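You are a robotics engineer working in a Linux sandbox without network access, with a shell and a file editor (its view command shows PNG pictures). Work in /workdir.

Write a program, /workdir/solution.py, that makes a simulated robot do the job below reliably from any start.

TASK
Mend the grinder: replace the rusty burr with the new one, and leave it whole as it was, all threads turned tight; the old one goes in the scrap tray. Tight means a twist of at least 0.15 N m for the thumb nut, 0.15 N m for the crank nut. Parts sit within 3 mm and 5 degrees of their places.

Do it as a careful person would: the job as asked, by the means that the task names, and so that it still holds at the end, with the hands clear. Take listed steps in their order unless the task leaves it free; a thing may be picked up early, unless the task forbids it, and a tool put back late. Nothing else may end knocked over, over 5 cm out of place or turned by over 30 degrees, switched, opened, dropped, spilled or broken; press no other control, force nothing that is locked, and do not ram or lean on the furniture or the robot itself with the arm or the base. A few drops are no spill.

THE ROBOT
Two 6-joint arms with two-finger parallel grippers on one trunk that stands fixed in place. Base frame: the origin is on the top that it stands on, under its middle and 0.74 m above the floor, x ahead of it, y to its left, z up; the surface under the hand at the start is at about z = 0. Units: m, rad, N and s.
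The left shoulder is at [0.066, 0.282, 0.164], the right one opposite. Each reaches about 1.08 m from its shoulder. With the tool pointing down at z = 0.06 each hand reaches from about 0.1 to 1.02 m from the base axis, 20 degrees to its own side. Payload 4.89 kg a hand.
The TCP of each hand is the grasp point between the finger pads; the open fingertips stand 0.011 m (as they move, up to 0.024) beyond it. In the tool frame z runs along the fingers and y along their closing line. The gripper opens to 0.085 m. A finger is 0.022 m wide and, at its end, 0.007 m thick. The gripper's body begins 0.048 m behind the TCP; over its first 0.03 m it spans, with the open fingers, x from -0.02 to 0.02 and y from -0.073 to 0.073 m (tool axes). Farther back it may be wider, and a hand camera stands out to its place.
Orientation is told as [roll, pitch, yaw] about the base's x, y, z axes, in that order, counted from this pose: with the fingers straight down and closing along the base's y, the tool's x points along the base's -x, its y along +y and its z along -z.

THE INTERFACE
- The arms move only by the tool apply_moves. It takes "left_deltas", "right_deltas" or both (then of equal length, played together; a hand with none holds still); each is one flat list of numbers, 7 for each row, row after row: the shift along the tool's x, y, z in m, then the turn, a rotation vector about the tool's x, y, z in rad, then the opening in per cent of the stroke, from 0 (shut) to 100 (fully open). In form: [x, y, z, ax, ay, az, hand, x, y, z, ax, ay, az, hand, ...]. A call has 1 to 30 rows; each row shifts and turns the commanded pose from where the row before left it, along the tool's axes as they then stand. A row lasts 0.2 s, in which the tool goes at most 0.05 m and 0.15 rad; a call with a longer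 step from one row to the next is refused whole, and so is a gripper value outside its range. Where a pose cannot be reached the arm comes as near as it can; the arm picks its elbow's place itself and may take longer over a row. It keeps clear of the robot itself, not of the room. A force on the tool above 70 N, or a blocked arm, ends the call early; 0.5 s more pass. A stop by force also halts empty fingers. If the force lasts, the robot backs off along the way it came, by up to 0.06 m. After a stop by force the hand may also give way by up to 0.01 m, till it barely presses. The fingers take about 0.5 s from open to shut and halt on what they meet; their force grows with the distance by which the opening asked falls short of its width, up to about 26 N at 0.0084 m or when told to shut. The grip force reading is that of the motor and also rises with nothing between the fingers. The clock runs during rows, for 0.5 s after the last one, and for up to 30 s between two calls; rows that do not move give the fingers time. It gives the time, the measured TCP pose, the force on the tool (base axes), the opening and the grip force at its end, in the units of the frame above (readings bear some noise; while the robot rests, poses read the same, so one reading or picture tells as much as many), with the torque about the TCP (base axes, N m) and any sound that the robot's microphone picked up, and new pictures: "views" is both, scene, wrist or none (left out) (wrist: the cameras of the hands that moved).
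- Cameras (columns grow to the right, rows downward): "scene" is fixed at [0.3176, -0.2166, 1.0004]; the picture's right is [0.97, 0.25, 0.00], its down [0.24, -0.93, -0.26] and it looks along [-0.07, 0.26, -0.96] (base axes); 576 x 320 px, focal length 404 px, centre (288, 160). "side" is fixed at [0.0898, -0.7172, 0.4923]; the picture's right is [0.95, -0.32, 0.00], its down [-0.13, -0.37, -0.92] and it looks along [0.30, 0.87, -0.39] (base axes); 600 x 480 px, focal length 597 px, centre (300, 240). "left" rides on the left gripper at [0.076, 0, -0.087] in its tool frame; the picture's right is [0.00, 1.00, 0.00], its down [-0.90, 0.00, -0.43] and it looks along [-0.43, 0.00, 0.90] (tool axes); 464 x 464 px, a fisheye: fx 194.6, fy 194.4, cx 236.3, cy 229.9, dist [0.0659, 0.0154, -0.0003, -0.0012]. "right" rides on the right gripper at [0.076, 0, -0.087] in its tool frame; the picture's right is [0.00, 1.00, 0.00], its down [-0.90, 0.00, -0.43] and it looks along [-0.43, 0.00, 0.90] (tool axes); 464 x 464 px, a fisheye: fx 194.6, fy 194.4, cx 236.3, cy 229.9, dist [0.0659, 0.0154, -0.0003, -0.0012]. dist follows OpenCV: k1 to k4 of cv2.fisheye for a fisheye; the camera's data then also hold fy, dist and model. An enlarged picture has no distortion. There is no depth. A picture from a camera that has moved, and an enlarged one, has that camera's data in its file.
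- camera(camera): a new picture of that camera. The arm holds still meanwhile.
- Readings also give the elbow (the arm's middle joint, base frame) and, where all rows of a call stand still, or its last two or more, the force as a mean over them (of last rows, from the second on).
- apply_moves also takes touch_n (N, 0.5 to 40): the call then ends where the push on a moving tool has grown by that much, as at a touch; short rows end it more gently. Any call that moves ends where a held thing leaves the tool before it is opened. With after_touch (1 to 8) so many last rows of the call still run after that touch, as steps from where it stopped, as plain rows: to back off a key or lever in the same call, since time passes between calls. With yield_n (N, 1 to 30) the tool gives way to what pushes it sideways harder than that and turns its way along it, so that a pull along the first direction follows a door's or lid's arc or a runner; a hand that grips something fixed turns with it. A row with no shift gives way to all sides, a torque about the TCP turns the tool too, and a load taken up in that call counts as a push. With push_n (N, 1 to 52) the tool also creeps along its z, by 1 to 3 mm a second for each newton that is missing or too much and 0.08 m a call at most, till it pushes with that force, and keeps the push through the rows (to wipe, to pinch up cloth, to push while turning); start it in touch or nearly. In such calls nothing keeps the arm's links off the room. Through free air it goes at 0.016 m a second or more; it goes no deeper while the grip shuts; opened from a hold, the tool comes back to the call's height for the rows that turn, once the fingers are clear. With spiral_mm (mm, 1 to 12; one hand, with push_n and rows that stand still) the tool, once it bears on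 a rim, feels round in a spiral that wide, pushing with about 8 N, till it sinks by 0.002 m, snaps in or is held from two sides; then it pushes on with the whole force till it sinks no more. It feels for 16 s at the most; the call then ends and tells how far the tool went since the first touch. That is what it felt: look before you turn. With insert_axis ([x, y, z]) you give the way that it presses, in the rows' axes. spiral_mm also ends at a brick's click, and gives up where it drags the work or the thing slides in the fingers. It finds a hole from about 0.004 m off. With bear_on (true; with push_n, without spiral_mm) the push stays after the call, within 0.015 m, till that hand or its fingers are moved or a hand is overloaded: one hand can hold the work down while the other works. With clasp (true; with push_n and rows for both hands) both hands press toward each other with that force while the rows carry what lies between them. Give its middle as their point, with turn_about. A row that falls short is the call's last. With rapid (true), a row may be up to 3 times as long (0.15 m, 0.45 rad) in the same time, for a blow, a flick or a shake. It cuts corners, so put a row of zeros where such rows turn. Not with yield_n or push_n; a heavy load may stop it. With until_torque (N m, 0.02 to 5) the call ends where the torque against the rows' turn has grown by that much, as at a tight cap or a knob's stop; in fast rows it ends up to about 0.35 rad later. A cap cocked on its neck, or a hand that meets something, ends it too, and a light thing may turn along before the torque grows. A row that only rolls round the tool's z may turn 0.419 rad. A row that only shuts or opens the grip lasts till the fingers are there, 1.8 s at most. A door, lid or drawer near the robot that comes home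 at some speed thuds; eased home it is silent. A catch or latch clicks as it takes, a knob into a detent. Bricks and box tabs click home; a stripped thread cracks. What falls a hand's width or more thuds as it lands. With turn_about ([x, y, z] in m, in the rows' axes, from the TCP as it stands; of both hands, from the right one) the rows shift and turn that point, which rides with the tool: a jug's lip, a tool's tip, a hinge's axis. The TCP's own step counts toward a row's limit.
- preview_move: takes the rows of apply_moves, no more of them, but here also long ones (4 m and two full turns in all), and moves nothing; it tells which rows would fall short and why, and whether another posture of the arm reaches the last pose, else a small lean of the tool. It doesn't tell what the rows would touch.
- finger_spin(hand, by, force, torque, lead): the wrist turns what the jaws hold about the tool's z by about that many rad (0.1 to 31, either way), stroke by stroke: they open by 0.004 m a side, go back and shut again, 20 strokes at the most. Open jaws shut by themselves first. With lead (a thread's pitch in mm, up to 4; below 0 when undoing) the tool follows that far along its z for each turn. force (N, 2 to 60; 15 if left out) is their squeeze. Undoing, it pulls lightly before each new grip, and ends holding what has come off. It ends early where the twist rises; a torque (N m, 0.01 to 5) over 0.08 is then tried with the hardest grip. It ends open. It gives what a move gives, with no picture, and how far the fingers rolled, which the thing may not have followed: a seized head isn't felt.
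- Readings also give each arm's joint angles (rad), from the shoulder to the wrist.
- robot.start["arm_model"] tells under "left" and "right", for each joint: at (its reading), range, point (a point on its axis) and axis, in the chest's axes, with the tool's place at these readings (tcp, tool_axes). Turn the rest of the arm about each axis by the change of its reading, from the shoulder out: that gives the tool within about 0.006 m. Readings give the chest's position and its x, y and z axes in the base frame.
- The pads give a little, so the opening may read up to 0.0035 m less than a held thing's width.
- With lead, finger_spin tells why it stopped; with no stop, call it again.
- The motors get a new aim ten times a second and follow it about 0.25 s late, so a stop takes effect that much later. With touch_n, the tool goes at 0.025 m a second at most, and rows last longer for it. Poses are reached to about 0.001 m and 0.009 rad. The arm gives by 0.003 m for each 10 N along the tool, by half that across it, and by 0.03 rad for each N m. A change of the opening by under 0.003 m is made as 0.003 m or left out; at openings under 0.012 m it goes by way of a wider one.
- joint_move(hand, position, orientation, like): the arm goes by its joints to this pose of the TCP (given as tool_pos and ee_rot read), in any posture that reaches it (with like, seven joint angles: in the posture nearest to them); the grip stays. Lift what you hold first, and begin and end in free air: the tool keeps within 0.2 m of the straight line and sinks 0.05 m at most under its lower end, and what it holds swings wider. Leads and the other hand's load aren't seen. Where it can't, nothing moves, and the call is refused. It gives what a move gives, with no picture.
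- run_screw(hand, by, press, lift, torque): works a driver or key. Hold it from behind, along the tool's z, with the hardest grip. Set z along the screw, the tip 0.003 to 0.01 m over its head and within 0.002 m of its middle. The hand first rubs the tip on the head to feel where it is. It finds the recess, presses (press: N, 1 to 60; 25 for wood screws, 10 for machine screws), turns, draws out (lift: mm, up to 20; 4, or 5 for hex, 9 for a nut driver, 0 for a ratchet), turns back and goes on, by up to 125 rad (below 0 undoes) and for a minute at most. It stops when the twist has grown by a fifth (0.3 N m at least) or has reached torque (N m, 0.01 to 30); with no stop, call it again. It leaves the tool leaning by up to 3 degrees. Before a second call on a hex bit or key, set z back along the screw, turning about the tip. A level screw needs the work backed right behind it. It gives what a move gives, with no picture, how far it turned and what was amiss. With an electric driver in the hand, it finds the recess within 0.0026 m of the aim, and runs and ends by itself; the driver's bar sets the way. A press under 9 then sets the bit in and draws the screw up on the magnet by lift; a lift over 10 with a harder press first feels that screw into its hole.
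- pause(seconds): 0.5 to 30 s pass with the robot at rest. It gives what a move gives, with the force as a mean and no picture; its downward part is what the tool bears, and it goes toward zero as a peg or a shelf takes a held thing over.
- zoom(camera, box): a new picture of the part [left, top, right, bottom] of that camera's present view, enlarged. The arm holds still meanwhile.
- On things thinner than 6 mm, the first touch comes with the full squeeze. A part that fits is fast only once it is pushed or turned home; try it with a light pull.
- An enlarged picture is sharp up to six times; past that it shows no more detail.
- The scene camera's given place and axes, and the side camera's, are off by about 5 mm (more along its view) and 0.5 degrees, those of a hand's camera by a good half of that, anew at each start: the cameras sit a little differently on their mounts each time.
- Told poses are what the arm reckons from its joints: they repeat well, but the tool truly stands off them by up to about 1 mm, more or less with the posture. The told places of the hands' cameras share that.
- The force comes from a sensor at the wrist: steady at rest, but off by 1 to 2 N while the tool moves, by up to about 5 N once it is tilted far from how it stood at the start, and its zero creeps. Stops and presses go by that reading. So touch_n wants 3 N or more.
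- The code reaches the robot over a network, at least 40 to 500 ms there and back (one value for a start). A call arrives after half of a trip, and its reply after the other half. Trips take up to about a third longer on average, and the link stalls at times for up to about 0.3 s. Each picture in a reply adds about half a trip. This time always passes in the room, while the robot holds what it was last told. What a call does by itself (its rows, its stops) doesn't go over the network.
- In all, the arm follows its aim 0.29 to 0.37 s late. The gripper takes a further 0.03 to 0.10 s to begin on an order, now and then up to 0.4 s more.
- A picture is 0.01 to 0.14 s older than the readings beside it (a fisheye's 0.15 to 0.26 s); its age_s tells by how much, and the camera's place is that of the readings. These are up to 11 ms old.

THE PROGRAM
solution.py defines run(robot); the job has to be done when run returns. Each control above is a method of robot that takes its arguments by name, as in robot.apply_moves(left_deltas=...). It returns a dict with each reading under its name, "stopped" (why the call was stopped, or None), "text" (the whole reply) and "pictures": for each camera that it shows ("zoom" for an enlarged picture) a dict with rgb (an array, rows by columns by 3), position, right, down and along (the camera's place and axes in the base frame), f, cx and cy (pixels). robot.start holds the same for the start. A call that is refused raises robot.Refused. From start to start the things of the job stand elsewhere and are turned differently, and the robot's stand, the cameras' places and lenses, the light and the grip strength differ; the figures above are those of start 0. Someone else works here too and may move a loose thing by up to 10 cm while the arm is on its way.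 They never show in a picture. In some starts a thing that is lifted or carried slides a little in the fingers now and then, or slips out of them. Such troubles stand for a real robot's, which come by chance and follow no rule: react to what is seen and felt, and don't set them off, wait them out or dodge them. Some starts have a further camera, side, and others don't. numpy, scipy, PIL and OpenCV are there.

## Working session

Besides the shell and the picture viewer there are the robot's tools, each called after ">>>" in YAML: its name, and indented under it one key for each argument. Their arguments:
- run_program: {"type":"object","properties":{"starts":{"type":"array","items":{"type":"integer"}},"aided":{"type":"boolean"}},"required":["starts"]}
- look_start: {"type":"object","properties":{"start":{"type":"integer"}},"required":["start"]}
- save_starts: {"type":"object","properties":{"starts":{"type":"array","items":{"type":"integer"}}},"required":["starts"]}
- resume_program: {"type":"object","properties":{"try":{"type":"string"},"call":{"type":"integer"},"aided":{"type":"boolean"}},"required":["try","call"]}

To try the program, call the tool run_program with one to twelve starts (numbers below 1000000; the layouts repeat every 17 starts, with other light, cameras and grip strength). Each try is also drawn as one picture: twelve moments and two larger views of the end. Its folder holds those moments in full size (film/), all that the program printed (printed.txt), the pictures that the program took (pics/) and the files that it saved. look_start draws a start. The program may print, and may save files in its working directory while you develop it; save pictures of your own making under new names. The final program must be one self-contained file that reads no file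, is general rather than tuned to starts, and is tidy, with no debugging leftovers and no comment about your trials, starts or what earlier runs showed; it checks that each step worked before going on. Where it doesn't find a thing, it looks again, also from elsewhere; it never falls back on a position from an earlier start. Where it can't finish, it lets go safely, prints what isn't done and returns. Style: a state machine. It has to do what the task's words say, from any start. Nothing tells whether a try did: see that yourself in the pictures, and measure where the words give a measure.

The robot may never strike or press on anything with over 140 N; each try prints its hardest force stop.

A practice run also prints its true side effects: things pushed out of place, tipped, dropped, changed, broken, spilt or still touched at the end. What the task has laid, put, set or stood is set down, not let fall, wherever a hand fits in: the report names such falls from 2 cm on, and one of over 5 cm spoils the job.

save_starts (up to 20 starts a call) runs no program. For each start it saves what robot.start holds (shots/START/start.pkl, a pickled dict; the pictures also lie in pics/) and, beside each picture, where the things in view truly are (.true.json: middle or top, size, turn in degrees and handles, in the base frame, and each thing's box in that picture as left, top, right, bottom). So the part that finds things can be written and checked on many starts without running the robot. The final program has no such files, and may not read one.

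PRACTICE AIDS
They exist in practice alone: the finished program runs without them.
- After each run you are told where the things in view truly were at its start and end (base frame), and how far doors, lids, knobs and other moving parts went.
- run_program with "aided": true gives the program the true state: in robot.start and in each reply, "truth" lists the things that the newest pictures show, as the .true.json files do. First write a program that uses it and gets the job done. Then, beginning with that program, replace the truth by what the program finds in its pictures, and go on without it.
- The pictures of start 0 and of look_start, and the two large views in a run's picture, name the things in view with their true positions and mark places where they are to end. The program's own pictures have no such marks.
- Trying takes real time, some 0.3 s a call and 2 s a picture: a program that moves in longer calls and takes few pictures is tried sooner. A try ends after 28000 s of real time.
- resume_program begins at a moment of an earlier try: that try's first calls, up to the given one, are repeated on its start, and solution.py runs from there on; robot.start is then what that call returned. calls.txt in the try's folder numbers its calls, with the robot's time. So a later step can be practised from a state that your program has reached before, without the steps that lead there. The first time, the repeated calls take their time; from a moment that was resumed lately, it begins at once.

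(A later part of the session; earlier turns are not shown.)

```bash
cd /workdir && cat src/65_hands.py
```

```text
# ---------------------------------------------------------------- handling

SPOTS = [vec(x, y, 0) for x in np.arange(0.1, 0.61, 0.025) for y in np.arange(-0.4, 0.41, 0.025)]
KNOB_LEAN, KNOB_YAWS = -1.13, -0.96 + 0.17 * vec(0, -1, 1, -2, 2, -3, 3, -4, 4, -5, -6, -7)
CRANK_NUT_STROKE, THUMB_NUT_STROKE = 5.6, 1.24
BACK_TURN, KNOB_PUSH = 0.6, 0.42
NUDGE = 0.05
SEATING_TWIST, TIGHT, STOP_TWIST = 0.08, 0.15, 0.34


class Hands:
    """Plans and makes the moves that handle the parts."""

    def __init__(self, scene, arms, eyes):
        self.scene, self.poses, self.eyes = scene, scene.poses, eyes
        self.arms = self.left, self.right = arms
        self.sectors = {}

    # planning

    def hand_at(self, part, pose, grasp, span):
        """The tool's pose for a grasp, raised if the fingertips would meet what the part lies on."""
        tool = pose @ grasp
        if part in self.scene.mounted:
            return tool
        lowest = min(lowest_fingertip(tool, span) - 0.001, lowest_fingertip(tool, span + FINGER_PLAY) - 0.002)
        return tool.shifted(UP * max(0.0, part.foot(pose) - lowest))

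    def sector(self, arm, nut_):
        """The widest range of yaws in which the hand has room on a mounted nut: (middle, span).

        At a thumb nut the fingers have to close roughly along the hopper's rim.
        """
        seat = self.scene.seat(nut_)
        if nut_ is CRANK_NUT:
            return arm.neutral_yaw(seat.p), CRANK_NUT_STROKE * (arm is self.left)
        key = arm, nut_, *np.round(seat.p, 2)
        if key not in self.sectors:
            below = set(self.poses) - {SPINDLE, LEAFLET}
            runs = [[0.0]]
            for side in (math.pi, 0):
                yaws = around(seat.yaw + side, THUMB_NUT_STROKE / 2, 17)
                groups = itertools.groupby(yaws, lambda yaw: arm.room([on_nut(nut_, seat, yaw)], 0.035, below) > 0.005)
                runs += [list(run) for free, run in groups if free]
            run = max(runs, key=len)
            self.sectors[key] = (run[0] + run[-1]) / 2, run[-1] - run[0]
        return self.sectors[key]

    def pick_room(self, arm, part, pose, grasp, span):
        tool = self.hand_at(part, pose, grasp, span)
        if math.dist(tool.p, (pose @ grasp).p) > 0.005:
            return -1.0
        return arm.room([tool, tool.backed(0.04), tool.shifted(UP * 0.03)], span + FINGER_PLAY, [part])

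    def work_room(self, arm, part, grasp, pose):
        """The clearance for a hand that puts a part on or takes it off at that pose; for a nut, by the stroke."""
        if part in NUTS:
            return 0.021 * self.sector(arm, part)[1]
        way = self.scene.entry(part) + 0.02 if self.scene.hangs(part, pose) else 0.04
        tools = [(pose @ grasp).shifted(UP * z) for z in np.linspace(0, way, 3)]
        return arm.room(tools, part.width + 0.012, [part, TRAY, *self.scene.mounted])

    def destinations(self, part):
        if part is OLD_BURR:
            floor = at_height(self.poses[TRAY].p, TRAY_FLOOR)
            return [part.lying(rotation(UP * yaw), floor) for yaw in turns(TURN, 16)]
        seat = self.scene.seat(part)
        if part is CRANK:
            return [nearest_twin(seat, Pose.upright(seat.p, KNOB_YAWS[0]), TURN / 4)]
        return [seat.spun(yaw) for yaw in turns(TURN, 4 if part is NEW_BURR else 1)]

    def plan(self, part, pose, destinations, ample=0.025):
        """The arm and grasp with room to take the part at that pose and to bring it to one of the destinations."""
        def room(option):
            arm, grasp = option
            if self.scene.hangs(part, pose):
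                taking = self.work_room(arm, part, grasp, pose)
            else:
                taking = self.pick_room(arm, part, pose, grasp, part.width)
            if taking < 0 or not destinations:
                return taking
            return min(taking, max(self.work_room(arm, part, grasp, place) for place in destinations))

        options = [(arm, grasp) for arm in (self.arms[::-1] if part is OLD_BURR else self.arms)
                   for grasp in sorted(usual_grasps(part), key=lambda grasp: arm.effort(pose @ grasp))]
        return choose(options, room, f'way to grip the {part.name}', ample)

    def free_place(self, arm, part, grasp, span, axes):
        """A pose on the table with those axes, at any yaw, where the hand can leave the part and take it again."""
        start = self.poses[part].apply(part.middle)
        outward = 1 if arm is self.left else -1
        attitudes = [part.lying(rotation(UP * 0.52 * step) @ axes, np.zeros(3))
                     for step in (0, 1, -1, 2, -2, 3, -3, 4, -4, 6)]
        onward = onward_grasps(part, axes)
        if axes[2, 2] < 0.9 and not onward:
            raise NoRoom(f'the {part.name} cannot be stood up from lying so')
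        berths = {NEW_BURR: 0.07, **dict.fromkeys(self.scene.fallen, BERTH)}

        def remoteness(spot):
            return flat_distance(spot, start) - 0.2 * np.clip(outward * (spot - start)[1], -0.1, 0.1)

        def for_part(pose):
            spheres = placed(part.spheres, pose)
            return min(self.scene.room(spheres, [part]) - 0.015, gap(spheres, FIXTURES) - 0.07,
                       *(gap(spheres, self.scene.spheres(other)) - berths[other] for other in set(berths) - {part}))

        def for_hand(pose):
            tool = (pose @ grasp).shifted(UP * 0.004)
            way = [tool, tool.backed(0.05)] + [tool.shifted(UP * z) for z in (0.08, 0.16, 0.24)]
            return arm.room(way, span + 0.03, [part]) - 0.01

        def for_righting(pose):
            rolled = [pose.shifted(0.012 * side * np.cross(UP, pose.axis)) for side in (1, -1)]
            return max(min(self.pick_room(taker, part, place, way, part.handle[-1]) for place in rolled)
                       for way in onward for taker in self.arms)

        def for_fitting(pose):
            try:
                self.plan(part, pose, self.destinations(part), 0.006)
            except NoRoom:
                return -1.0
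            return 1.0

        places = (attitude.shifted(spot) for spot in sorted(SPOTS, key=remoteness) for attitude in attitudes)
        return choose(places, for_part, f'free place for the {part.name}', 0.018,
                      further=(for_hand, for_righting if onward else for_fitting))

    # picking up and setting down

    def approach(self, arm, part, grasp, span, look=True):
        """Hover by the part, measure it again, and bring the open fingers round it."""
        arm.open(span + FINGER_PLAY)
        tool = self.hand_at(part, self.poses[part], grasp, span)
        try:
            arm.travel(choose((tool.backed(back) for back in (0.04, 0.055, 0.07, 0.09, 0.12)), arm.room_to_pass,
                              f'way to the {part.name}', ample=ROUTE_MARGIN, least=0.0))
        except NoRoom:
            arm.refused += [tool] * (part not in self.scene.mounted)
            raise
        if look:
            self.eyes.sight(arm, part)
            tool = self.hand_at(part, self.poses[part], grasp, span)
        arm.reach(tool.backed(0.024 if part in BURRS else 0.016))
        if not arm.feel(tool, step=0.004, force=6):
            arm.reach(tool)
        elif math.dist(arm.pose.p, tool.p) < 0.003:
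            arm.move(arm.aim.backed(0.002))
        else:
            raise Trouble(f'the fingers met something at the {part.name}')

    def lift(self, arm, part):
        """Lift the gripped part, warily while it is on the spindle or on its stud."""
        way = 0.0
        if part in self.scene.mounted:
            way = max(0.0, self.scene.seat(part).p[2] + self.scene.entry(part) - self.poses[part].p[2]) + 0.004
        arm.take(part)
        start = arm.aim
        if way and arm.feel(start.shifted(UP * way), step=0.004, force=9):
            arm.check_load()
            raise Trouble(f'the {part.name} does not come free')
        arm.move(start.shifted(UP * (way + 0.016)), 0.012)

    def pick(self, arm, part, grasp, span, look=True):
        self.approach(arm, part, grasp, span, look)
        arm.grip(part, span)
        self.lift(arm, part)

    def lower(self, arm, pose, step):
        """Lower the load toward a pose till it bears; returns how far above that pose it has stopped."""
        arm.feel(arm.carrying_to(pose.shifted(-UP * 0.002)), step, force=5)
        arm.check_load()
        return self.poses[arm.load].p[2] - pose.p[2]

    def let_go(self, arm, part):
        """Open, draw back, and see how the part stands; one that lies on its side may roll, and is looked for later."""
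        arm.open(arm.span + 0.014)
        arm.move(arm.aim.backed(0.045), 0.015)
        if self.poses[part].tilt < 0.7:
            self.eyes.sight(arm, part, LOOSE)

    def set_down(self, arm, pose):
        part = arm.load
        above = arm.carrying_to(pose.shifted(UP * (0.03 if self.scene.over(TRAY, pose.p) else 0.018)))
        try:
            arm.travel(above)
        except NoRoom:
            arm.refused.append(arm.carrying_to(pose))
            raise
        self.eyes.measure_load(arm)
        arm.reach(arm.carrying_to(pose.shifted(UP * 0.007)))
        if self.lower(arm, pose, 0.001) > 0.0045:
            self.eyes.measure_load(arm)
            if self.poses[part].p[2] - pose.p[2] > 0.006:
                self.poses[Thing('obstacle', None, part.spheres)] = pose
                raise Trouble(f'the {part.name} met something before it stood')
        self.poses[part] = pose
        self.let_go(arm, part)
        seen = self.poses[part]
        if pose.tilt < 0.02 and seen.tilt < 0.1 and part is not CRANK:
            self.poses[part] = Pose.upright(at_height(seen.p, pose.p[2]), seen.yaw)

    def lay_down(self, arm):
        """As a last resort: straight down till the load bears, and let go."""
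        try:
            arm.feel(Pose(at_height(arm.aim.p, 0.02), arm.aim.R), step=0.005, force=6)
            arm.open(arm.span + 0.014)
            arm.move(arm.aim.backed(0.06))
        except Trouble as trouble:
            print(f'Letting go: {trouble}')

    def park(self, arm):
        """Set the load down on a free patch of the table, lying as it is held."""
        axes = nearest_rest(arm.load, self.poses[arm.load])
        self.set_down(arm, self.free_place(arm, arm.load, arm.hold.inverse(), arm.span, axes))

    def stand_up(self, part):
        """Bring a part that lies badly to a free patch: upright if one grasp can do that, else on its side."""
        pose = self.poses[part]
        for span, grasps in all_grasps(part, pose):
            options = ((arm, grasp, axes) for grasp, axes in grasps for arm in self.arms
                       if self.pick_room(arm, part, pose, grasp, span) > 0.003)
            for arm, grasp, axes in itertools.islice(options, 6):
                try:
                    place = self.free_place(arm, part, grasp, span, axes)
                except NoRoom:
                    continue
                self.pick(arm, part, grasp, span)
                return self.set_down(arm, place)
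        raise NoRoom(f'there is no way to take up the {part.name}')

    def pushes(self, part):
        """Runs of tool poses in which shut fingers push a part toward more room, the most useful first."""
        spheres, pose = self.scene.spheres(part), self.poses[part]

        def room_after(shift, keep_off=0.0):
            moved = spheres + np.append(shift, 0)
            return min(self.scene.room(moved, [part]), gap(moved, FIXTURES) - keep_off, gap_to_chairs(moved) - keep_off)

        target = pose.apply(part.core if part is CRANK else part.middle) - UP * 0.004
        ways = [heading(turn) for turn in self.poses[BOX].yaw + turns(TURN, 24)]
        least = min(room_after(np.zeros(3)), 0.004) - 0.002
        for way in sorted(ways, key=lambda way: -room_after(way * NUDGE, 0.1)):
            if any(room_after(way * NUDGE * share) < least for share in (0.3, 0.6, 1)):
                continue
            for aside, pitch, yaw in itertools.product((0, 0.006, -0.006), (0, 0.45, -0.45, 0.9), turns(TURN, 8)):
                tool = tool_pose(target + aside * np.cross(UP, way), bearing(way) + yaw, pitch).backed(fingertip(0))
                tool = tool.shifted(UP * max(0.0, part.foot(pose) + 0.003 - lowest_fingertip(tool, 0)))
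                while gap(placed(finger_spheres(0), tool), spheres) < 0.006:
                    tool = tool.shifted(-0.002 * way)
                yield [tool.backed(0.07), tool.backed(0.035), tool, tool.shifted(way * (NUDGE + 0.006))]

    def nudge(self, part):
        """Push a part that cannot be gripped a little way over the table."""
        def room(option):
            arm, run = option
            return min(arm.room(run[:-1], 0.0), arm.room(glide(*run[-2:], 0.02), 0.0, [part]))

        arm, (above, _, behind, end) = choose(((arm, run) for run in self.pushes(part) for arm in self.arms), room,
                                              f'way to push the {part.name}', ample=0.008)
        arm.open(0.0)
        arm.travel(above)
        if arm.feel(behind, step=0.005, force=6):
            raise Trouble(f'the fingers met something at the {part.name}')
        arm.feel(end, step=0.004, force=10)
        arm.move(arm.aim.shifted(0.006 * unit(behind.p - end.p)))
        arm.feel(arm.aim.backed(0.07), step=0.005, force=10)

    def insert(self, arm, seat, entry):
        """Lower the load onto its seat from that height above it, feeling for the way if it catches."""
        part = arm.load
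        arm.travel(arm.carrying_to(seat.shifted(UP * (entry + 0.022))))
        self.eyes.measure_load(arm)
        arm.reach(arm.carrying_to(seat.shifted(UP * (entry + 0.005))))
        twist = 0.015 if part is HOPPER else 0.05
        targets = [seat, seat]
        for size in (1, 2):
            targets += [seat.spun(side * size * twist) for side in (1, -1) if part not in NUTS]
            targets += [seat.shifted(0.001 * size * heading(turn)) for turn in turns(TURN, 6)]
        unloaded, nudge = arm.force(), np.zeros(3)
        for attempt, target in enumerate(targets):
            if attempt:
                arm.rise(0.003)
                if attempt % 4 == 1:
                    self.eyes.measure_load(arm)
                arm.reach(arm.carrying_to(target.shifted(nudge + UP * (self.poses[part].p[2] - seat.p[2]))))
                push = at_height(arm.force() - unloaded, 0)
                if np.linalg.norm(push) > 2.5:
                    nudge = nudge + 0.0015 * unit(push)
                    arm.move(arm.aim.shifted(0.0015 * unit(push)))
            if self.lower(arm, target.shifted(nudge), 0.002) < 0.0018:
                self.scene.mounted.add(part)
                return
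        raise Trouble(f'the {part.name} does not go onto its seat')

    def come_away(self, arm):
        """Get clear of things after a trouble. A load that is still in the fingers, and free, stays there."""
        part = arm.load
        if part and arm.holds():
            if self.scene.hangs(part, self.poses[part]):
                self.scene.mounted.add(part)
            try:
                return self.lift(arm, part)
            except Trouble:
                self.scene.mounted.add(part)
        arm.open(max(arm.width, arm.reading('opening') + 0.012))
        if arm.room([arm.aim], working=False) < ROUTE_MARGIN:
            arm.feel(arm.aim.backed(0.06), step=0.005, force=12)

    # the crank as a handle on the spindle

    def swing_crank(self, yaw):
        """Turn the crank to point that way, by its nut and only the way that tightens it."""
        angle = (self.poses[CRANK].yaw - yaw) % TURN
        count = math.ceil(angle / CRANK_NUT_STROKE)
        self.approach_nut(self.left, CRANK_NUT, angle / count / 2)
        for stroke in range(count):
            if stroke:
                self.left.roll(angle / count)
            self.left.grip(CRANK_NUT)
            self.left.roll(-angle / count, rate=0.25)
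            self.left.open(CRANK_NUT.width + 0.01)
        self.left.rise(0.045)
        self.eyes.locate_crank(self.left)

    def knob_pose(self, yaw):
        return tool_pose(at_height(self.poses[SPINDLE].p + heading(yaw) * 0.088, 0.216), yaw + math.pi, KNOB_LEAN)

    def knob_room(self, yaw):
        """The clearance for the right hand at the knob, while the left one is at the crank nut."""
        pose = self.knob_pose(yaw)
        self.left.station = on_nut(CRANK_NUT, self.scene.seat(CRANK_NUT), self.sector(self.left, CRANK_NUT)[0])
        room = self.right.room([pose, pose.backed(0.06)], 0.045, [CRANK])
        self.left.station = HOMES['left']
        return room

    def knob_yaw(self):
        return choose(KNOB_YAWS, self.knob_room, 'way to hold the knob', ample=0.02)

    def knob_in_reach(self):
        yaw = self.poses[CRANK].yaw
        return abs(wrap(yaw - self.knob_yaw())) < 0.25 and self.knob_room(yaw) > 0.002

    def hold_knob(self):
        """The right fingers go round the knob, so that the spindle cannot turn."""
        pose = self.knob_pose(self.poses[CRANK].yaw)
        self.right.open(0.05)
        self.right.travel(pose.backed(0.06))
        self.right.move(pose.backed(0.03))
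        if self.right.feel(pose, step=0.005, force=8):
            raise Trouble('the right fingers met something at the knob')
        self.right.open(0.027)
        self.right.station = pose

    def free_knob(self):
        self.right.open(0.05)
        self.right.move(self.right.aim.backed(0.06), 0.015)
        self.right.station = HOMES['right']

    # threads

    def approach_nut(self, arm, nut_, turn):
        """Bring the open fingers round a mounted nut, turned that far from the middle of their stroke."""
        cocked = self.poses[nut_].tilt > 0.1
        pose = self.poses[nut_] = Pose.upright(self.poses[nut_].apply(nut_.middle) - nut_.middle)
        first = turn if nut_ is CRANK_NUT else 0.0
        grasp = pose.inverse() @ on_nut(nut_, pose, self.sector(arm, nut_)[0] + first)
        self.approach(arm, nut_, grasp, nut_.width, look=not cocked)
        if first != turn:
            arm.roll(turn, width=nut_.width + 0.008)

    def nut_height(self, nut_):
        return self.scene.seat(nut_).p[2] + PITCH * np.clip(THREAD_TURNS - self.scene.turns[nut_], 0, THREAD_TURNS)

    def stroke(self, arm, nut_, angle, **stops):
        """Grip the nut and turn it anticlockwise, following its thread; returns how far, and whether it resisted."""
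        start, before = arm.aim, self.nut_height(nut_)
        self.scene.turns[nut_] -= angle / TURN
        rise = self.nut_height(nut_) - before
        if stops:
            arm.grip(nut_)
            arm.rest()
        arm.span = nut_.width
        resisted = arm.roll(angle, rise, width=None if stops else 0.0, **stops) is not None
        done = wrap(tool_yaw(arm.aim) - tool_yaw(start) - angle / 2) + angle / 2
        self.scene.turns[nut_] += (angle - done) / TURN
        self.poses[nut_] = Pose.upright(at_height(self.poses[nut_].p, self.nut_height(nut_)))
        arm.check_grip(nut_)
        return done, resisted

    def turn_back(self, arm, nut_, angle):
        arm.roll_open(-angle, self.nut_height(nut_) + GRIP_HEIGHTS[nut_], nut_.width + 0.008)

    def comes_free(self, arm):
        """Pull lightly on the gripped nut; if the thread still holds it, go back."""
        start, before = arm.aim, arm.force()[2]
        for rise, limit in ((0.003, 3.0), (0.007, 2.0)):
            arm.move(start.shifted(UP * rise), 0.001)
            if before - arm.force()[2] > limit:
                arm.move(start, 0.002)
                return False
        return True

    def unscrew(self, arm, nut_):
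        """Turn a nut off stroke by stroke, and lift it away."""
        _, span = self.sector(arm, nut_)
        self.approach_nut(arm, nut_, -span / 2)
        due = -0.3
        while self.scene.turns[nut_] > -7:
            done, _ = self.stroke(arm, nut_, span)
            if self.scene.turns[nut_] <= due:
                if self.comes_free(arm):
                    self.scene.turns[nut_] = 0.0
                    self.poses[nut_] = Pose.upright(arm.pose.p - UP * GRIP_HEIGHTS[nut_])
                    self.lift(arm, nut_)
                    return arm.roll(-span / 2) if nut_ in THUMB_NUTS else None
                due = self.scene.turns[nut_] - 0.7
            self.turn_back(arm, nut_, done)
        raise Trouble(f'the {nut_.name} does not come off')

    def start_nut(self, arm, seat):
        """Put the held nut onto the start of its thread, and take a fresh grip for the first stroke."""
        nut_ = arm.load
        middle, span = self.sector(arm, nut_)
        yaw = middle + span / 2 * (nut_ is CRANK_NUT)
        held = Pose.upright(seat.p + UP * PITCH * THREAD_TURNS, self.poses[nut_].yaw)
        self.insert(arm, held.spun(yaw - tool_yaw(arm.aim)), 0.006)
        arm.load, self.scene.turns[nut_] = None, 0.0
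        if nut_ in THUMB_NUTS:
            self.turn_back(arm, nut_, -span / 2)

    def run_down(self, arm, nut_):
        """Turn a nut briskly till it is near its seat."""
        _, span = self.sector(arm, nut_)
        while (to_go := (THREAD_TURNS - 0.2 - self.scene.turns[nut_]) * TURN) > 0.1:
            done, resisted = self.stroke(arm, nut_, -min(span, to_go), until_torque=STOP_TWIST)
            self.turn_back(arm, nut_, done)
            if resisted:
                break

    def wring(self, arm, nut_, enough=math.inf):
        """A slow tightening stroke, in which the fingers may slip; returns the greatest twist that the nut bore."""
        if self.scene.turns[nut_] > THREAD_TURNS + 3:
            raise Trouble(f'the {nut_.name} does not grow tight')
        angle = min(self.sector(arm, nut_)[1], 0.7)
        unloaded, count, twists = arm.twist(), math.ceil(angle / 0.09), []
        while len(twists) < count and max(twists, default=0.0) < enough:
            self.stroke(arm, nut_, -angle / count)
            twists.append(arm.reading('torque')[2] - unloaded)
        self.turn_back(arm, nut_, -angle * len(twists) / count)
        return max(twists)

    def centre_crank(self, arm):
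        """On its way down the crank nut drags the spindle to one end of the crank's play.

        So ease the nut off its seat, hold it, and push the knob to the other end; slow wringing then leaves it midway.
        """
        twist = 0.0
        while twist < SEATING_TWIST:
            twist = self.wring(arm, CRANK_NUT, SEATING_TWIST)
        yaws = self.poses[CRANK].yaw + np.linspace(0, KNOB_PUSH, 28)
        arc = [self.right.aim, *map(self.knob_pose, itertools.takewhile(lambda yaw: self.knob_room(yaw) > 0.015, yaws))]
        self.right.follow(arc)
        self.turn_back(arm, CRANK_NUT, BACK_TURN)
        self.stroke(arm, CRANK_NUT, BACK_TURN)
        self.right.follow(arc[::-1])
        self.turn_back(arm, CRANK_NUT, 0.0)

    def tighten(self, arm, nut_):
        """Wring a nut till it is tight in several grips running; it may settle between them."""
        twists = [0.0]
        while min(twists[-3:]) < 1.3 * TIGHT and min(twists[-10:]) < TIGHT:
            twists.append(self.wring(arm, nut_))
        self.scene.turns[nut_] = THREAD_TURNS
```

```bash
cd /workdir && ls runs | tail -10 && ls runs/037_start48 && grep -n "inspect\|hunt\|confirm\|SEARCH\|STAND_UP\|DROP\|drop" runs/037_start48/log.txt | cut -c1-220 | tail -70; cat src/55_sight.py | head -60; grep -n "def look_down" -A22 src/50_arm.py; grep -n "rests\|size" src/30_parts.py
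```

```text
036_start12
036_start13
037_start28
037_start36
037_start37
037_start38
037_start42
037_start48
037_start49
037_start50
calls.txt
film
film.png
log.txt
pics
printed.txt
solution.py
trace.txt
v
38:[310 604s] DROP first thumb nut [0.152  0.0932 0.1815]
42:[319 619s] ===== 7 SEARCH first thumb nut
69:[524 994s] ===== 12 SEARCH rusty burr
87:[600 1154s] DROP new burr [0.3981 0.2585 0.2837]
92:[609 1170s] ===== 16 SEARCH new burr
116:[666 1389s] ===== 17 STAND_UP new burr
118:[681 1417s] PRINT STAND_UP: the new burr is not in the left fingers
121:[687 1428s] ===== 19 SEARCH new burr
170:[811 1894s] ===== 20 STAND_UP new burr
178:[848 1956s] ===== 22 SEARCH new burr
220:[953 2342s] ===== 23 SEARCH second thumb nut
222:[960 2364s] ===== 24 STAND_UP new burr
228:[966 2390s] ===== 27 SEARCH new burr
252:[1030 2584s] ===== 28 STAND_UP new burr
258:[1035 2612s] ===== 31 SEARCH new burr
279:[1087 2775s] ===== 32 STAND_UP new burr
285:[1092 2803s] ===== 35 SEARCH new burr
287:[1099 2816s] ===== 36 STAND_UP new burr
293:[1104 2853s] ===== 39 SEARCH new burr
342:[1230 3268s] ===== 42 SEARCH new burr
364:[1288 3502s] ===== 43 STAND_UP new burr
367:[1304 3536s] PRINT STAND_UP: the new burr is not in the left fingers
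370:[1309 3547s] ===== 45 SEARCH new burr
376:[1324 3593s] ===== 46 STAND_UP new burr
379:[1341 3625s] PRINT STAND_UP: the new burr is not in the left fingers
382:[1346 3634s] ===== 48 SEARCH new burr
406:[1403 3853s] ===== 49 STAND_UP new burr
409:[1423 3891s] PRINT STAND_UP: the new burr is not in the left fingers


# ---------------------------------------------------------------- finding things

FLAT = (0.003, 0.003, 0.0005, 0.002, 0.002, 0.05)
PINNED = (0.001, 0.001, 0.001, 0.02, 0.02, 0.02)
FIRM = (0.002, 0.002, 0.002, 0.04, 0.04, 0.05)
LOOSE = (0.003, 0.003, 0.003, 0.09, 0.09, 0.09)
WIDE_WINDOWS = (14, 11, 8, 6, 4, 3, 2.5, 2.5)


def best_of(fits):
    """Of (pose, match) pairs, the one that matches best."""
    return max(fits, key=lambda pair: pair[1])


def fit(shape, view, guess, radius, yaws=(0.0,), freedom=FLAT, cell=0.0005, count=2):
    """Search round a guessed pose, turned by each of the yaws, and refine: (pose, match)."""
    attitude = Pose(np.zeros(3), guess.R)
    places = search(view.outline(shape, guess).placed(attitude), view, guess.p, radius, yaws, cell, count, 4 * cell)
    return best_of(refine(shape, [view], place @ attitude, freedom) for place, _ in places)


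def spot(part, view, attitudes, centre, radius, count):
    """Likely poses of a part that lies in one of these attitudes on the level of centre: (pose, score)."""
    cell = max(0.0008, part.size / 45)
    found = []
    for axes in [axes @ rotation(UP * spin) for axes in attitudes
                 for spin in turns(part.period, 3 if part in BURRS and 0.4 < abs(axes[2, 2]) < 0.99 else 1)]:
        lying = part.lying(axes, centre)
        middle = lying.apply(part.middle)
        about_middle = lying.shifted(-middle)
        outline = part.shape.seen_from(about_middle.inverse().apply(vec(0.001, 0, 0.25))).placed(about_middle)
        period = part.period if abs(axes[2, 2]) > 0.99 else TURN
        yaws = turns(period, max(1, round(period * part.size / cell / 4)))
        places = search(outline, view, middle, radius, yaws, cell, count, 5 * cell, all_round=True)
        found += [(place @ about_middle, score) for place, score in places]
    return sorted(found, key=lambda pair: -pair[1])


def resolve(part, views, guess, floor, possible):
    """The pose of a part that lies anyhow near the guess, over that floor, from two close views: (pose, match).

    Poses that pass the test possible come first, and of like matches the one that explains more edges.
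    """
    if part.period in (TURN, TURN / 2):
        tilts = [(x, y) for y in (-60, -30, 0, 30, 60) for x in range(0, 360 if part is CRANK else 181, 30)]
    else:
        tilts = [(x, 0) for x in range(15, 180, 15)]
    middle = guess.apply(part.middle)
    level = at_height(middle, part.foot(guess))
    starts = [pose for pose, _ in spot(part, views[0], part.rests, level, 0.012, 1)]
    starts += [pose for pose, _ in spot(part, views[0], tipped(*tilts), level, 0.012, 1)[:5]]
    freedom = (0.003, 0.003, 0.003, 0.15, 0.15, 0.15)
    fits = [refine(part.shape, views, pose, PINNED)
            for view in views for pose, _ in spot(part, view, part.rests, at_height(middle, floor), 0.016, 1)[:2]]
    for start in starts:
        pose, _ = refine(part.shape, views[:1], start, (0.003, 0.003, 0.003, 0.05, 0.05, 0.05))
        ray = unit(views[0].pose.p - pose.apply(part.middle))
        rises = [pose.shifted(ray * rise) for rise in np.arange(-0.024, 0.049, 0.004)]
272:    def look_down(self, point, height, size):
273-        """An enlarged picture from above the point."""
274-        self.travel(self.viewpoint(point, height))
275-        return self.picture(point, size)
276-
277-    def room_to_pass(self, pose):
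278-        """The clearance at a pose that a route is to end at."""
279-        posture = Posture(self.side, [pose])
280-        load = placed(self.load.spheres, self.hold) if self.load else NOTHING
281-        ends = posture.carried(np.vstack([finger_spheres(self.width), load]))
282-        return min(self.room([pose]), self.scene.room(ends, [self.load]))
283-
284-
285-def alike(a, b):
286-    return np.linalg.norm(a.p - b.p) < 0.03 and np.trace(a.R.T @ b.R) > 2.75
287-
288-
289-def choose(options, room, what, ample=0.025, least=0.004, further=()):
290-    """The first option with ample room, else the roomiest; further are more costly measures of its room."""
291-    best, most = None, least
292-    for option in options:
293-        clearance = room(option)
294-        for measure in further:
24:    """What a thing looks like and the room it takes: spheres, and a block (middle, half sizes)."""
37:    further places to grip it, and rests the ways it may lie.
43:    rests: list = ()
50:    def size(self):
84:                rests=tipped((0, 0), (90, 0), (180, 0)))
92:                rests=tipped((0, 0), (106, 0), (180, 0)))
116:              rests=tipped((0, 0), (75, 0), (150, 0)))
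126:             rests=tipped((0, 3), (91, 0), (-91, 0), (0, 160)))
```

```bash
cd /workdir && sed -n 87,180p runs/037_start48/log.txt | cut -c1-200; sed -n 45,60p src/30_parts.py; grep -n "def picture" -A26 src/50_arm.py; cat dev/rcases.py | head -60
```

```text
[600 1154s] DROP new burr [0.3981 0.2585 0.2837]
[601 1156s]    STOP/SOUND  ['heard: thud']
[603 1159s] PRINT PUT_ON: the new burr is not in the left fingers
[603 1159s] ===== 15 RECOVER new burr
[609 1170s] box m=0.68 [195.    6.5   0. ] yaw 137.9 tilt 0.0 d=[0.1 0.5 0. ] | T [0.195, 0.007, 0.053] -87.0 0
[609 1170s] ===== 16 SEARCH new burr
[612 1176s] suspects [0.3899 0.2679] ['[0.329 0.207 0.015] 0.50', '[0.301 0.214 0.025] 0.44']
[612 1176s]    cpu 20
[618 1204s] resolve new burr m=0.43 [328.5 199.8  17.6] yaw 88.2 tilt 101.6  | T [0.389, 0.446, 0.016] 62.0 106
[618 1204s]    cpu 10
[624 1221s] resolve new burr m=0.31 [304.2 208.9  14.2] yaw -9.6 tilt 2.6  | T [0.389, 0.446, 0.016] 62.0 106
[624 1221s]    cpu 9
[627 1234s] suspects [0.4  0.28] ['[0.333 0.208 0.025] 0.49']
[627 1234s]    cpu 20
[630 1258s] suspects [0.4  0.12] ['[0.363 0.042 0.025] 0.48', '[0.364 0.039 0.031] 0.48', '[0.362 0.032 0.026] 0.46']
[630 1258s]    cpu 18
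[633 1281s] suspects [0.24 0.28] ['[0.209 0.209 0.032] 0.45', '[0.212 0.207 0.021] 0.42', '[0.205 0.208 0.022] 0.42']
[633 1281s]    cpu 20
[636 1305s] suspects [0.56 0.28] []
[636 1305s]    cpu 10
[642 1323s] resolve new burr m=0.32 [326.3 202.7  12.5] yaw -14.6 tilt 107.4  | T [0.389, 0.446, 0.016] 62.0 106
[642 1323s]    cpu 8
[648 1339s] resolve new burr m=0.35 [369.9  34.   15.4] yaw -27.9 tilt 106.5  | T [0.389, 0.446, 0.016] 62.0 106
[648 1339s]    cpu 9
[654 1355s] resolve new burr m=0.35 [368.   29.5  15.9] yaw 53.9 tilt 105.3  | T [0.389, 0.446, 0.016] 62.0 106
[654 1355s]    cpu 9
[660 1372s] resolve new burr m=0.36 [210.2 201.7  18.3] yaw 19.0 tilt 168.1  | T [0.389, 0.446, 0.016] 62.0 106
[660 1372s]    cpu 8
[666 1389s] resolve new burr m=0.46 [369.7  31.9  31. ] yaw 62.4 tilt 101.3  | T [0.389, 0.446, 0.016] 62.0 106
[666 1389s] ===== 17 STAND_UP new burr
[670 1403s] new burr m=0.50 [378.6  22.2  31.3] yaw -93.7 tilt 101.0 d=[ 8.9 -9.7  0.4] | T [0.389, 0.446, 0.016] 62.0 106
[681 1417s] PRINT STAND_UP: the new burr is not in the left fingers
[681 1417s] ===== 18 RECOVER new burr
[687 1428s] box m=0.67 [195.8   6.7   0. ] yaw 138.1 tilt 0.0 d=[0.8 0.2 0. ] | T [0.195, 0.007, 0.053] -87.0 0
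[687 1428s] ===== 19 SEARCH new burr
[693 1437s] resolve new burr m=0.31 [370.1  31.1  19.4] yaw -29.5 tilt 106.6  | T [0.389, 0.446, 0.016] 62.0 106
[693 1437s]    cpu 9
[696 1450s] suspects [0.3786 0.0222] ['[0.355 0.027 0.015] 0.48', '[ 0.342 -0.019  0.015] 0.46', '[0.286 0.046 0.016] 0.44']
[696 1450s]    cpu 9
[702 1468s] resolve new burr m=0.42 [357.6  30.   38. ] yaw -24.9 tilt 132.9  | T [0.389, 0.446, 0.016] 62.0 106
[702 1468s]    cpu 8
[708 1484s] resolve new burr m=0.36 [332.7 -22.2  15.7] yaw 93.3 tilt 0.8  | T [0.389, 0.446, 0.016] 62.0 106
[711 1495s] suspects [ 0.4  -0.04] ['[ 0.35  -0.025  0.021] 0.48', '[ 0.344 -0.023  0.015] 0.42']
[711 1495s]    cpu 10
[714 1509s] suspects [0.4  0.12] ['[0.363 0.042 0.031] 0.47', '[0.362 0.034 0.025] 0.47', '[0.372 0.037 0.015] 0.46']
[714 1509s]    cpu 18
[717 1531s] suspects [ 0.24 -0.04] ['[0.201 0.001 0.105] 0.52', '[ 0.206 -0.005  0.104] 0.47']
[717 1531s]    cpu 16
[720 1552s] suspects [0.24 0.12] ['[0.323 0.201 0.016] 0.48', '[0.161 0.15  0.016] 0.48', '[0.207 0.192 0.021] 0.48']
[720 1552s]    cpu 19
[726 1578s] resolve new burr m=0.49 [198.4   7.6 148.8] yaw -71.0 tilt 28.2  | T [0.389, 0.446, 0.016] 62.0 106
[726 1578s]    cpu 9
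[732 1596s] resolve new burr m=0.40 [320.9 205.8  15.8] yaw -13.1 tilt 106.3  | T [0.389, 0.446, 0.016] 62.0 106
[732 1596s]    cpu 8
[738 1613s] resolve new burr m=0.47 [151.7 160.1  32.2] yaw 6.3 tilt 135.9  | T [0.389, 0.446, 0.016] 62.0 106
[738 1613s]    cpu 8
[744 1628s] resolve new burr m=0.43 [207.7 197.5  13. ] yaw 17.5 tilt 176.0  | T [0.389, 0.446, 0.016] 62.0 106
[744 1628s]    cpu 10
[750 1645s] resolve new burr m=0.37 [342.5 -31.5  64.1] yaw -116.3 tilt 45.6  | T [0.389, 0.446, 0.016] 62.0 106
[750 1645s]    cpu 9
[753 1659s] suspects [ 0.56 -0.04] ['[ 0.573 -0.101  0.021] 0.43']
[753 1659s]    cpu 10
[756 1672s] suspects [0.56 0.12] []
[756 1672s]    cpu 10
[760 1691s] suspects [ 0.4 -0.2] ['[ 0.416 -0.187  0.015] 0.43', '[ 0.337 -0.176  0.022] 0.43', '[ 0.403 -0.283  0.015] 0.42']
[760 1691s]    cpu 9
[764 1708s] suspects [0.4  0.28] ['[0.333 0.208 0.025] 0.52', '[0.33  0.207 0.015] 0.50']
[764 1708s]    cpu 16
[768 1732s] suspects [ 0.24 -0.2 ] ['[ 0.336 -0.177  0.021] 0.47', '[ 0.332 -0.272  0.016] 0.47', '[ 0.336 -0.174  0.022] 0.44']
[768 1732s]    cpu 8
[771 1746s] suspects [ 0.56 -0.2 ] ['[ 0.554 -0.261  0.015] 0.44']
[771 1746s]    cpu 10
[775 1766s] suspects [0.24 0.28] ['[0.29  0.365 0.026] 0.46', '[0.292 0.367 0.015] 0.44']
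[775 1766s]    cpu 17
[778 1788s] suspects [ 0.08 -0.04] ['[0.106 0.005 0.015] 0.43', '[0.061 0.01  0.021] 0.43']
[778 1788s]    cpu 17
[784 1814s] resolve new burr m=0.32 [333.8 204.4  14.8] yaw 74.8 tilt 124.4  | T [0.389, 0.446, 0.016] 62.0 106
[791 1835s] resolve new burr m=0.53 [ 340.8 -176.7   15.4] yaw -7.3 tilt 105.1  | T [0.389, 0.446, 0.016] 62.0 106
[797 1849s] resolve new burr m=0.45 [ 328.2 -268.9   16.6] yaw 172.5 tilt 102.4  | T [0.389, 0.446, 0.016] 62.0 106
[797 1849s]    cpu 8
[804 1870s] resolve new burr m=0.39 [299.7 368.2  27. ] yaw -88.3 tilt 91.8  | T [0.389, 0.446, 0.016] 62.0 106
[804 1870s]    cpu 8
[811 1894s] resolve new burr m=0.14 [ 548.1 -265.1   14.6] yaw 22.1 tilt 106.7  | T [0.389, 0.446, 0.016] 62.0 106
[811 1894s] ===== 20 STAND_UP new burr
[811 1894s] ===== 21 MAKE_ROOM new burr
[811 1894s]    cpu 9
[816 1918s] second thumb nut m=0.73 [ 250.6 -149.9    6.9] yaw 0.0 tilt 0.0 d=[ 0.2 -0.3 -0.1] | T [0.251, -0.149, 0.007] 33.0 0
[836 1941s] held second thumb nut m=0.72 [ 350.4 -100.3   24.5] yaw -0.6 tilt 0.7 d=[ 0.  -0.1 -0.7] | T [0.35, -0.1, 0.025] 33.0 0
[844 1952s]    STOP/SOUND stopped in row 9 (left hand): the force on the tool changed by as much []
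[844 1952s]   lower -> -0.4 mm
[848 1956s] second thumb nut m=0.79 [350.  -99.2   6.7] yaw 0.2 tilt 0.9 d=[-0.   0.9 -0.3] | T [0.35, -0.099, 0.007] 33.0 0
[848 1956s] ===== 22 SEARCH new burr
[855 1971s] resolve new burr m=0.45 [ 324.7 -271.2   19.8] yaw 80.8 tilt 6.0 d=[ -6.5 -17.9  21.9] | T [0.389, 0.446, 0.016] 62.0 106
[858 1982s] suspects [ 0.3281 -0.2689] ['[ 0.34  -0.174  0.016] 0.48', '[ 0.323 -0.277  0.015] 0.47', '[ 0.404 -0.279  0.015] 0.46']
    @cached_property
    def middle(self):
        return (self.shape.points.min(0) + self.shape.points.max(0)) / 2

    @cached_property
    def size(self):
        return float(np.linalg.norm(self.shape.points - self.middle, axis=1).max())

    @cached_property
    def core(self):
        x, lower, upper, _ = self.handle
        return vec(x, 0, (lower + upper) / 2)

    def fills(self, pose, points):
        """Whether any of the points is inside it; the hopper's funnel is hollow."""
        local = pose.inverse().apply(points)
65:    def picture(self, points=None, margin=0.0):
66-        """A new picture; with points, an enlarged one that shows them with about that margin."""
67-        self.rest()
68-        if points is None:
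69-            picture = self.link.call('camera', camera=self.side)['pictures'][self.side]
70-        else:
71-            local = (self.pose @ self.mount @ self.correction).inverse().apply(np.atleast_2d(points))
72-            pixels = self.lens.centre + self.lens.focal * image_plane(local, self.lens.dist)
73-            half = np.ptp(pixels, axis=0).max() / 2 + self.lens.focal[0] * margin / np.linalg.norm(local.mean(0))
74-            half = np.clip(half, 39, 150)
75-            u, v = np.clip((pixels.min(0) + pixels.max(0)) / 2, half, len(self.lens.rgb) - half)
76-            box = [int(round(bound)) for bound in (u - half, v - half, u + half, v + half)]
77-            picture = self.link.call('zoom', camera=self.side, box=box)['pictures']['zoom']
78-        return View(picture, self.correction, self.pose, gripper_blocks(self.reading('opening')))
79-
80-    # planning
81-
82-    def spheres(self, pose):
83-        posture = Posture(self.side, [pose])
84-        hand = posture.carried(np.vstack([HAND_SPHERES, finger_spheres(self.width)]))
85-        return np.hstack([hand, posture.wrist, posture.fore, posture.upper])[0]
86-
87-    def room(self, poses, width=None, ignore=(), working=True):
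88-        """The clearance along a run of tool poses; below zero where the arm cannot stand so.
89-
90-        At working poses the fingers need only not touch, and the other arm counts as at its station.
91-        """
exec(open('/workdir/dev/vt.py').read())
import re
TH={t.name:t for t in list(globals().values())+list(THUMB_NUTS) if isinstance(t,Thing)}
def cases():
    C=[]
    for d in sorted(glob.glob('/workdir/runs/0[23]*')):
        if not os.path.exists(d+'/log.txt') or d[14:17]<'023': continue
        nums=sorted(int(os.path.basename(f)[:4]) for f in glob.glob(d+'/v/[0-9]*.pkl')); step=0
        for l in open(d+'/log.txt'):
            m=re.match(r'\[(\d+) \d+s\] ===== (\d+)',l)
            if m: step=int(m[2])
            m=re.match(r'\[(\d+) \d+s\] resolve (.*) m=(\S+) .*\| T (\[.*\]) (\S+) (\S+)',l)
            if m:
                n=int(m[1]); f='%s/v/%04d_%s.pose'%(d,n,m[2].replace(' ','_'))
                if os.path.exists(f): C.append(dict(d=d,n=n,n0=nums[nums.index(n)-1],part=m[2],step=step,fit=Pose(*pickle.load(open(f,'rb'))),c=vec(*eval(m[4])),yaw=float(m[5]),tilt=float(m[6])))
    return C
def V(d,n):
    x=pickle.load(open('%s/v/%04d.pkl'%(d,n),'rb')); return View(x['pic'],Pose(*x['corr']),Pose(*x['tool']),gripper_blocks(x.get('opening',.04)))
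def eyes_of(c):
    s=Scene()
    if not os.path.exists('%s/v/s%03d.scene'%(c['d'],c['step'])):
        T=pickle.load(open('/workdir/dev/truth.pkl','rb'))[int(c['d'].split('start')[1])%17]; g=lambda n,dy=0: Pose.upright(at_height(T[n]['centre'],0),math.radians(T[n]['yaw']+dy))
        s.poses.update({BOX:g('grinder box',45),TRAY:g('scrap tray'),BOARD:g('spares board')}); return Eyes(s,[])
    x=pickle.load(open('%s/v/s%03d.scene'%(c['d'],c['step']),'rb'))
    s.poses.update({TH[k]:Pose(*v) for k,v in x['poses'].items() if k in TH}); s.mounted.clear(); s.mounted.update(TH[k] for k in x['mounted']); return Eyes(s,[])
if __name__=='__main__':
    import collections
    C=cases(); print(collections.Counter((c['part'],math.dist(c['fit'].apply(TH[c['part']].middle),c['c'])<.025) for c in C))
```

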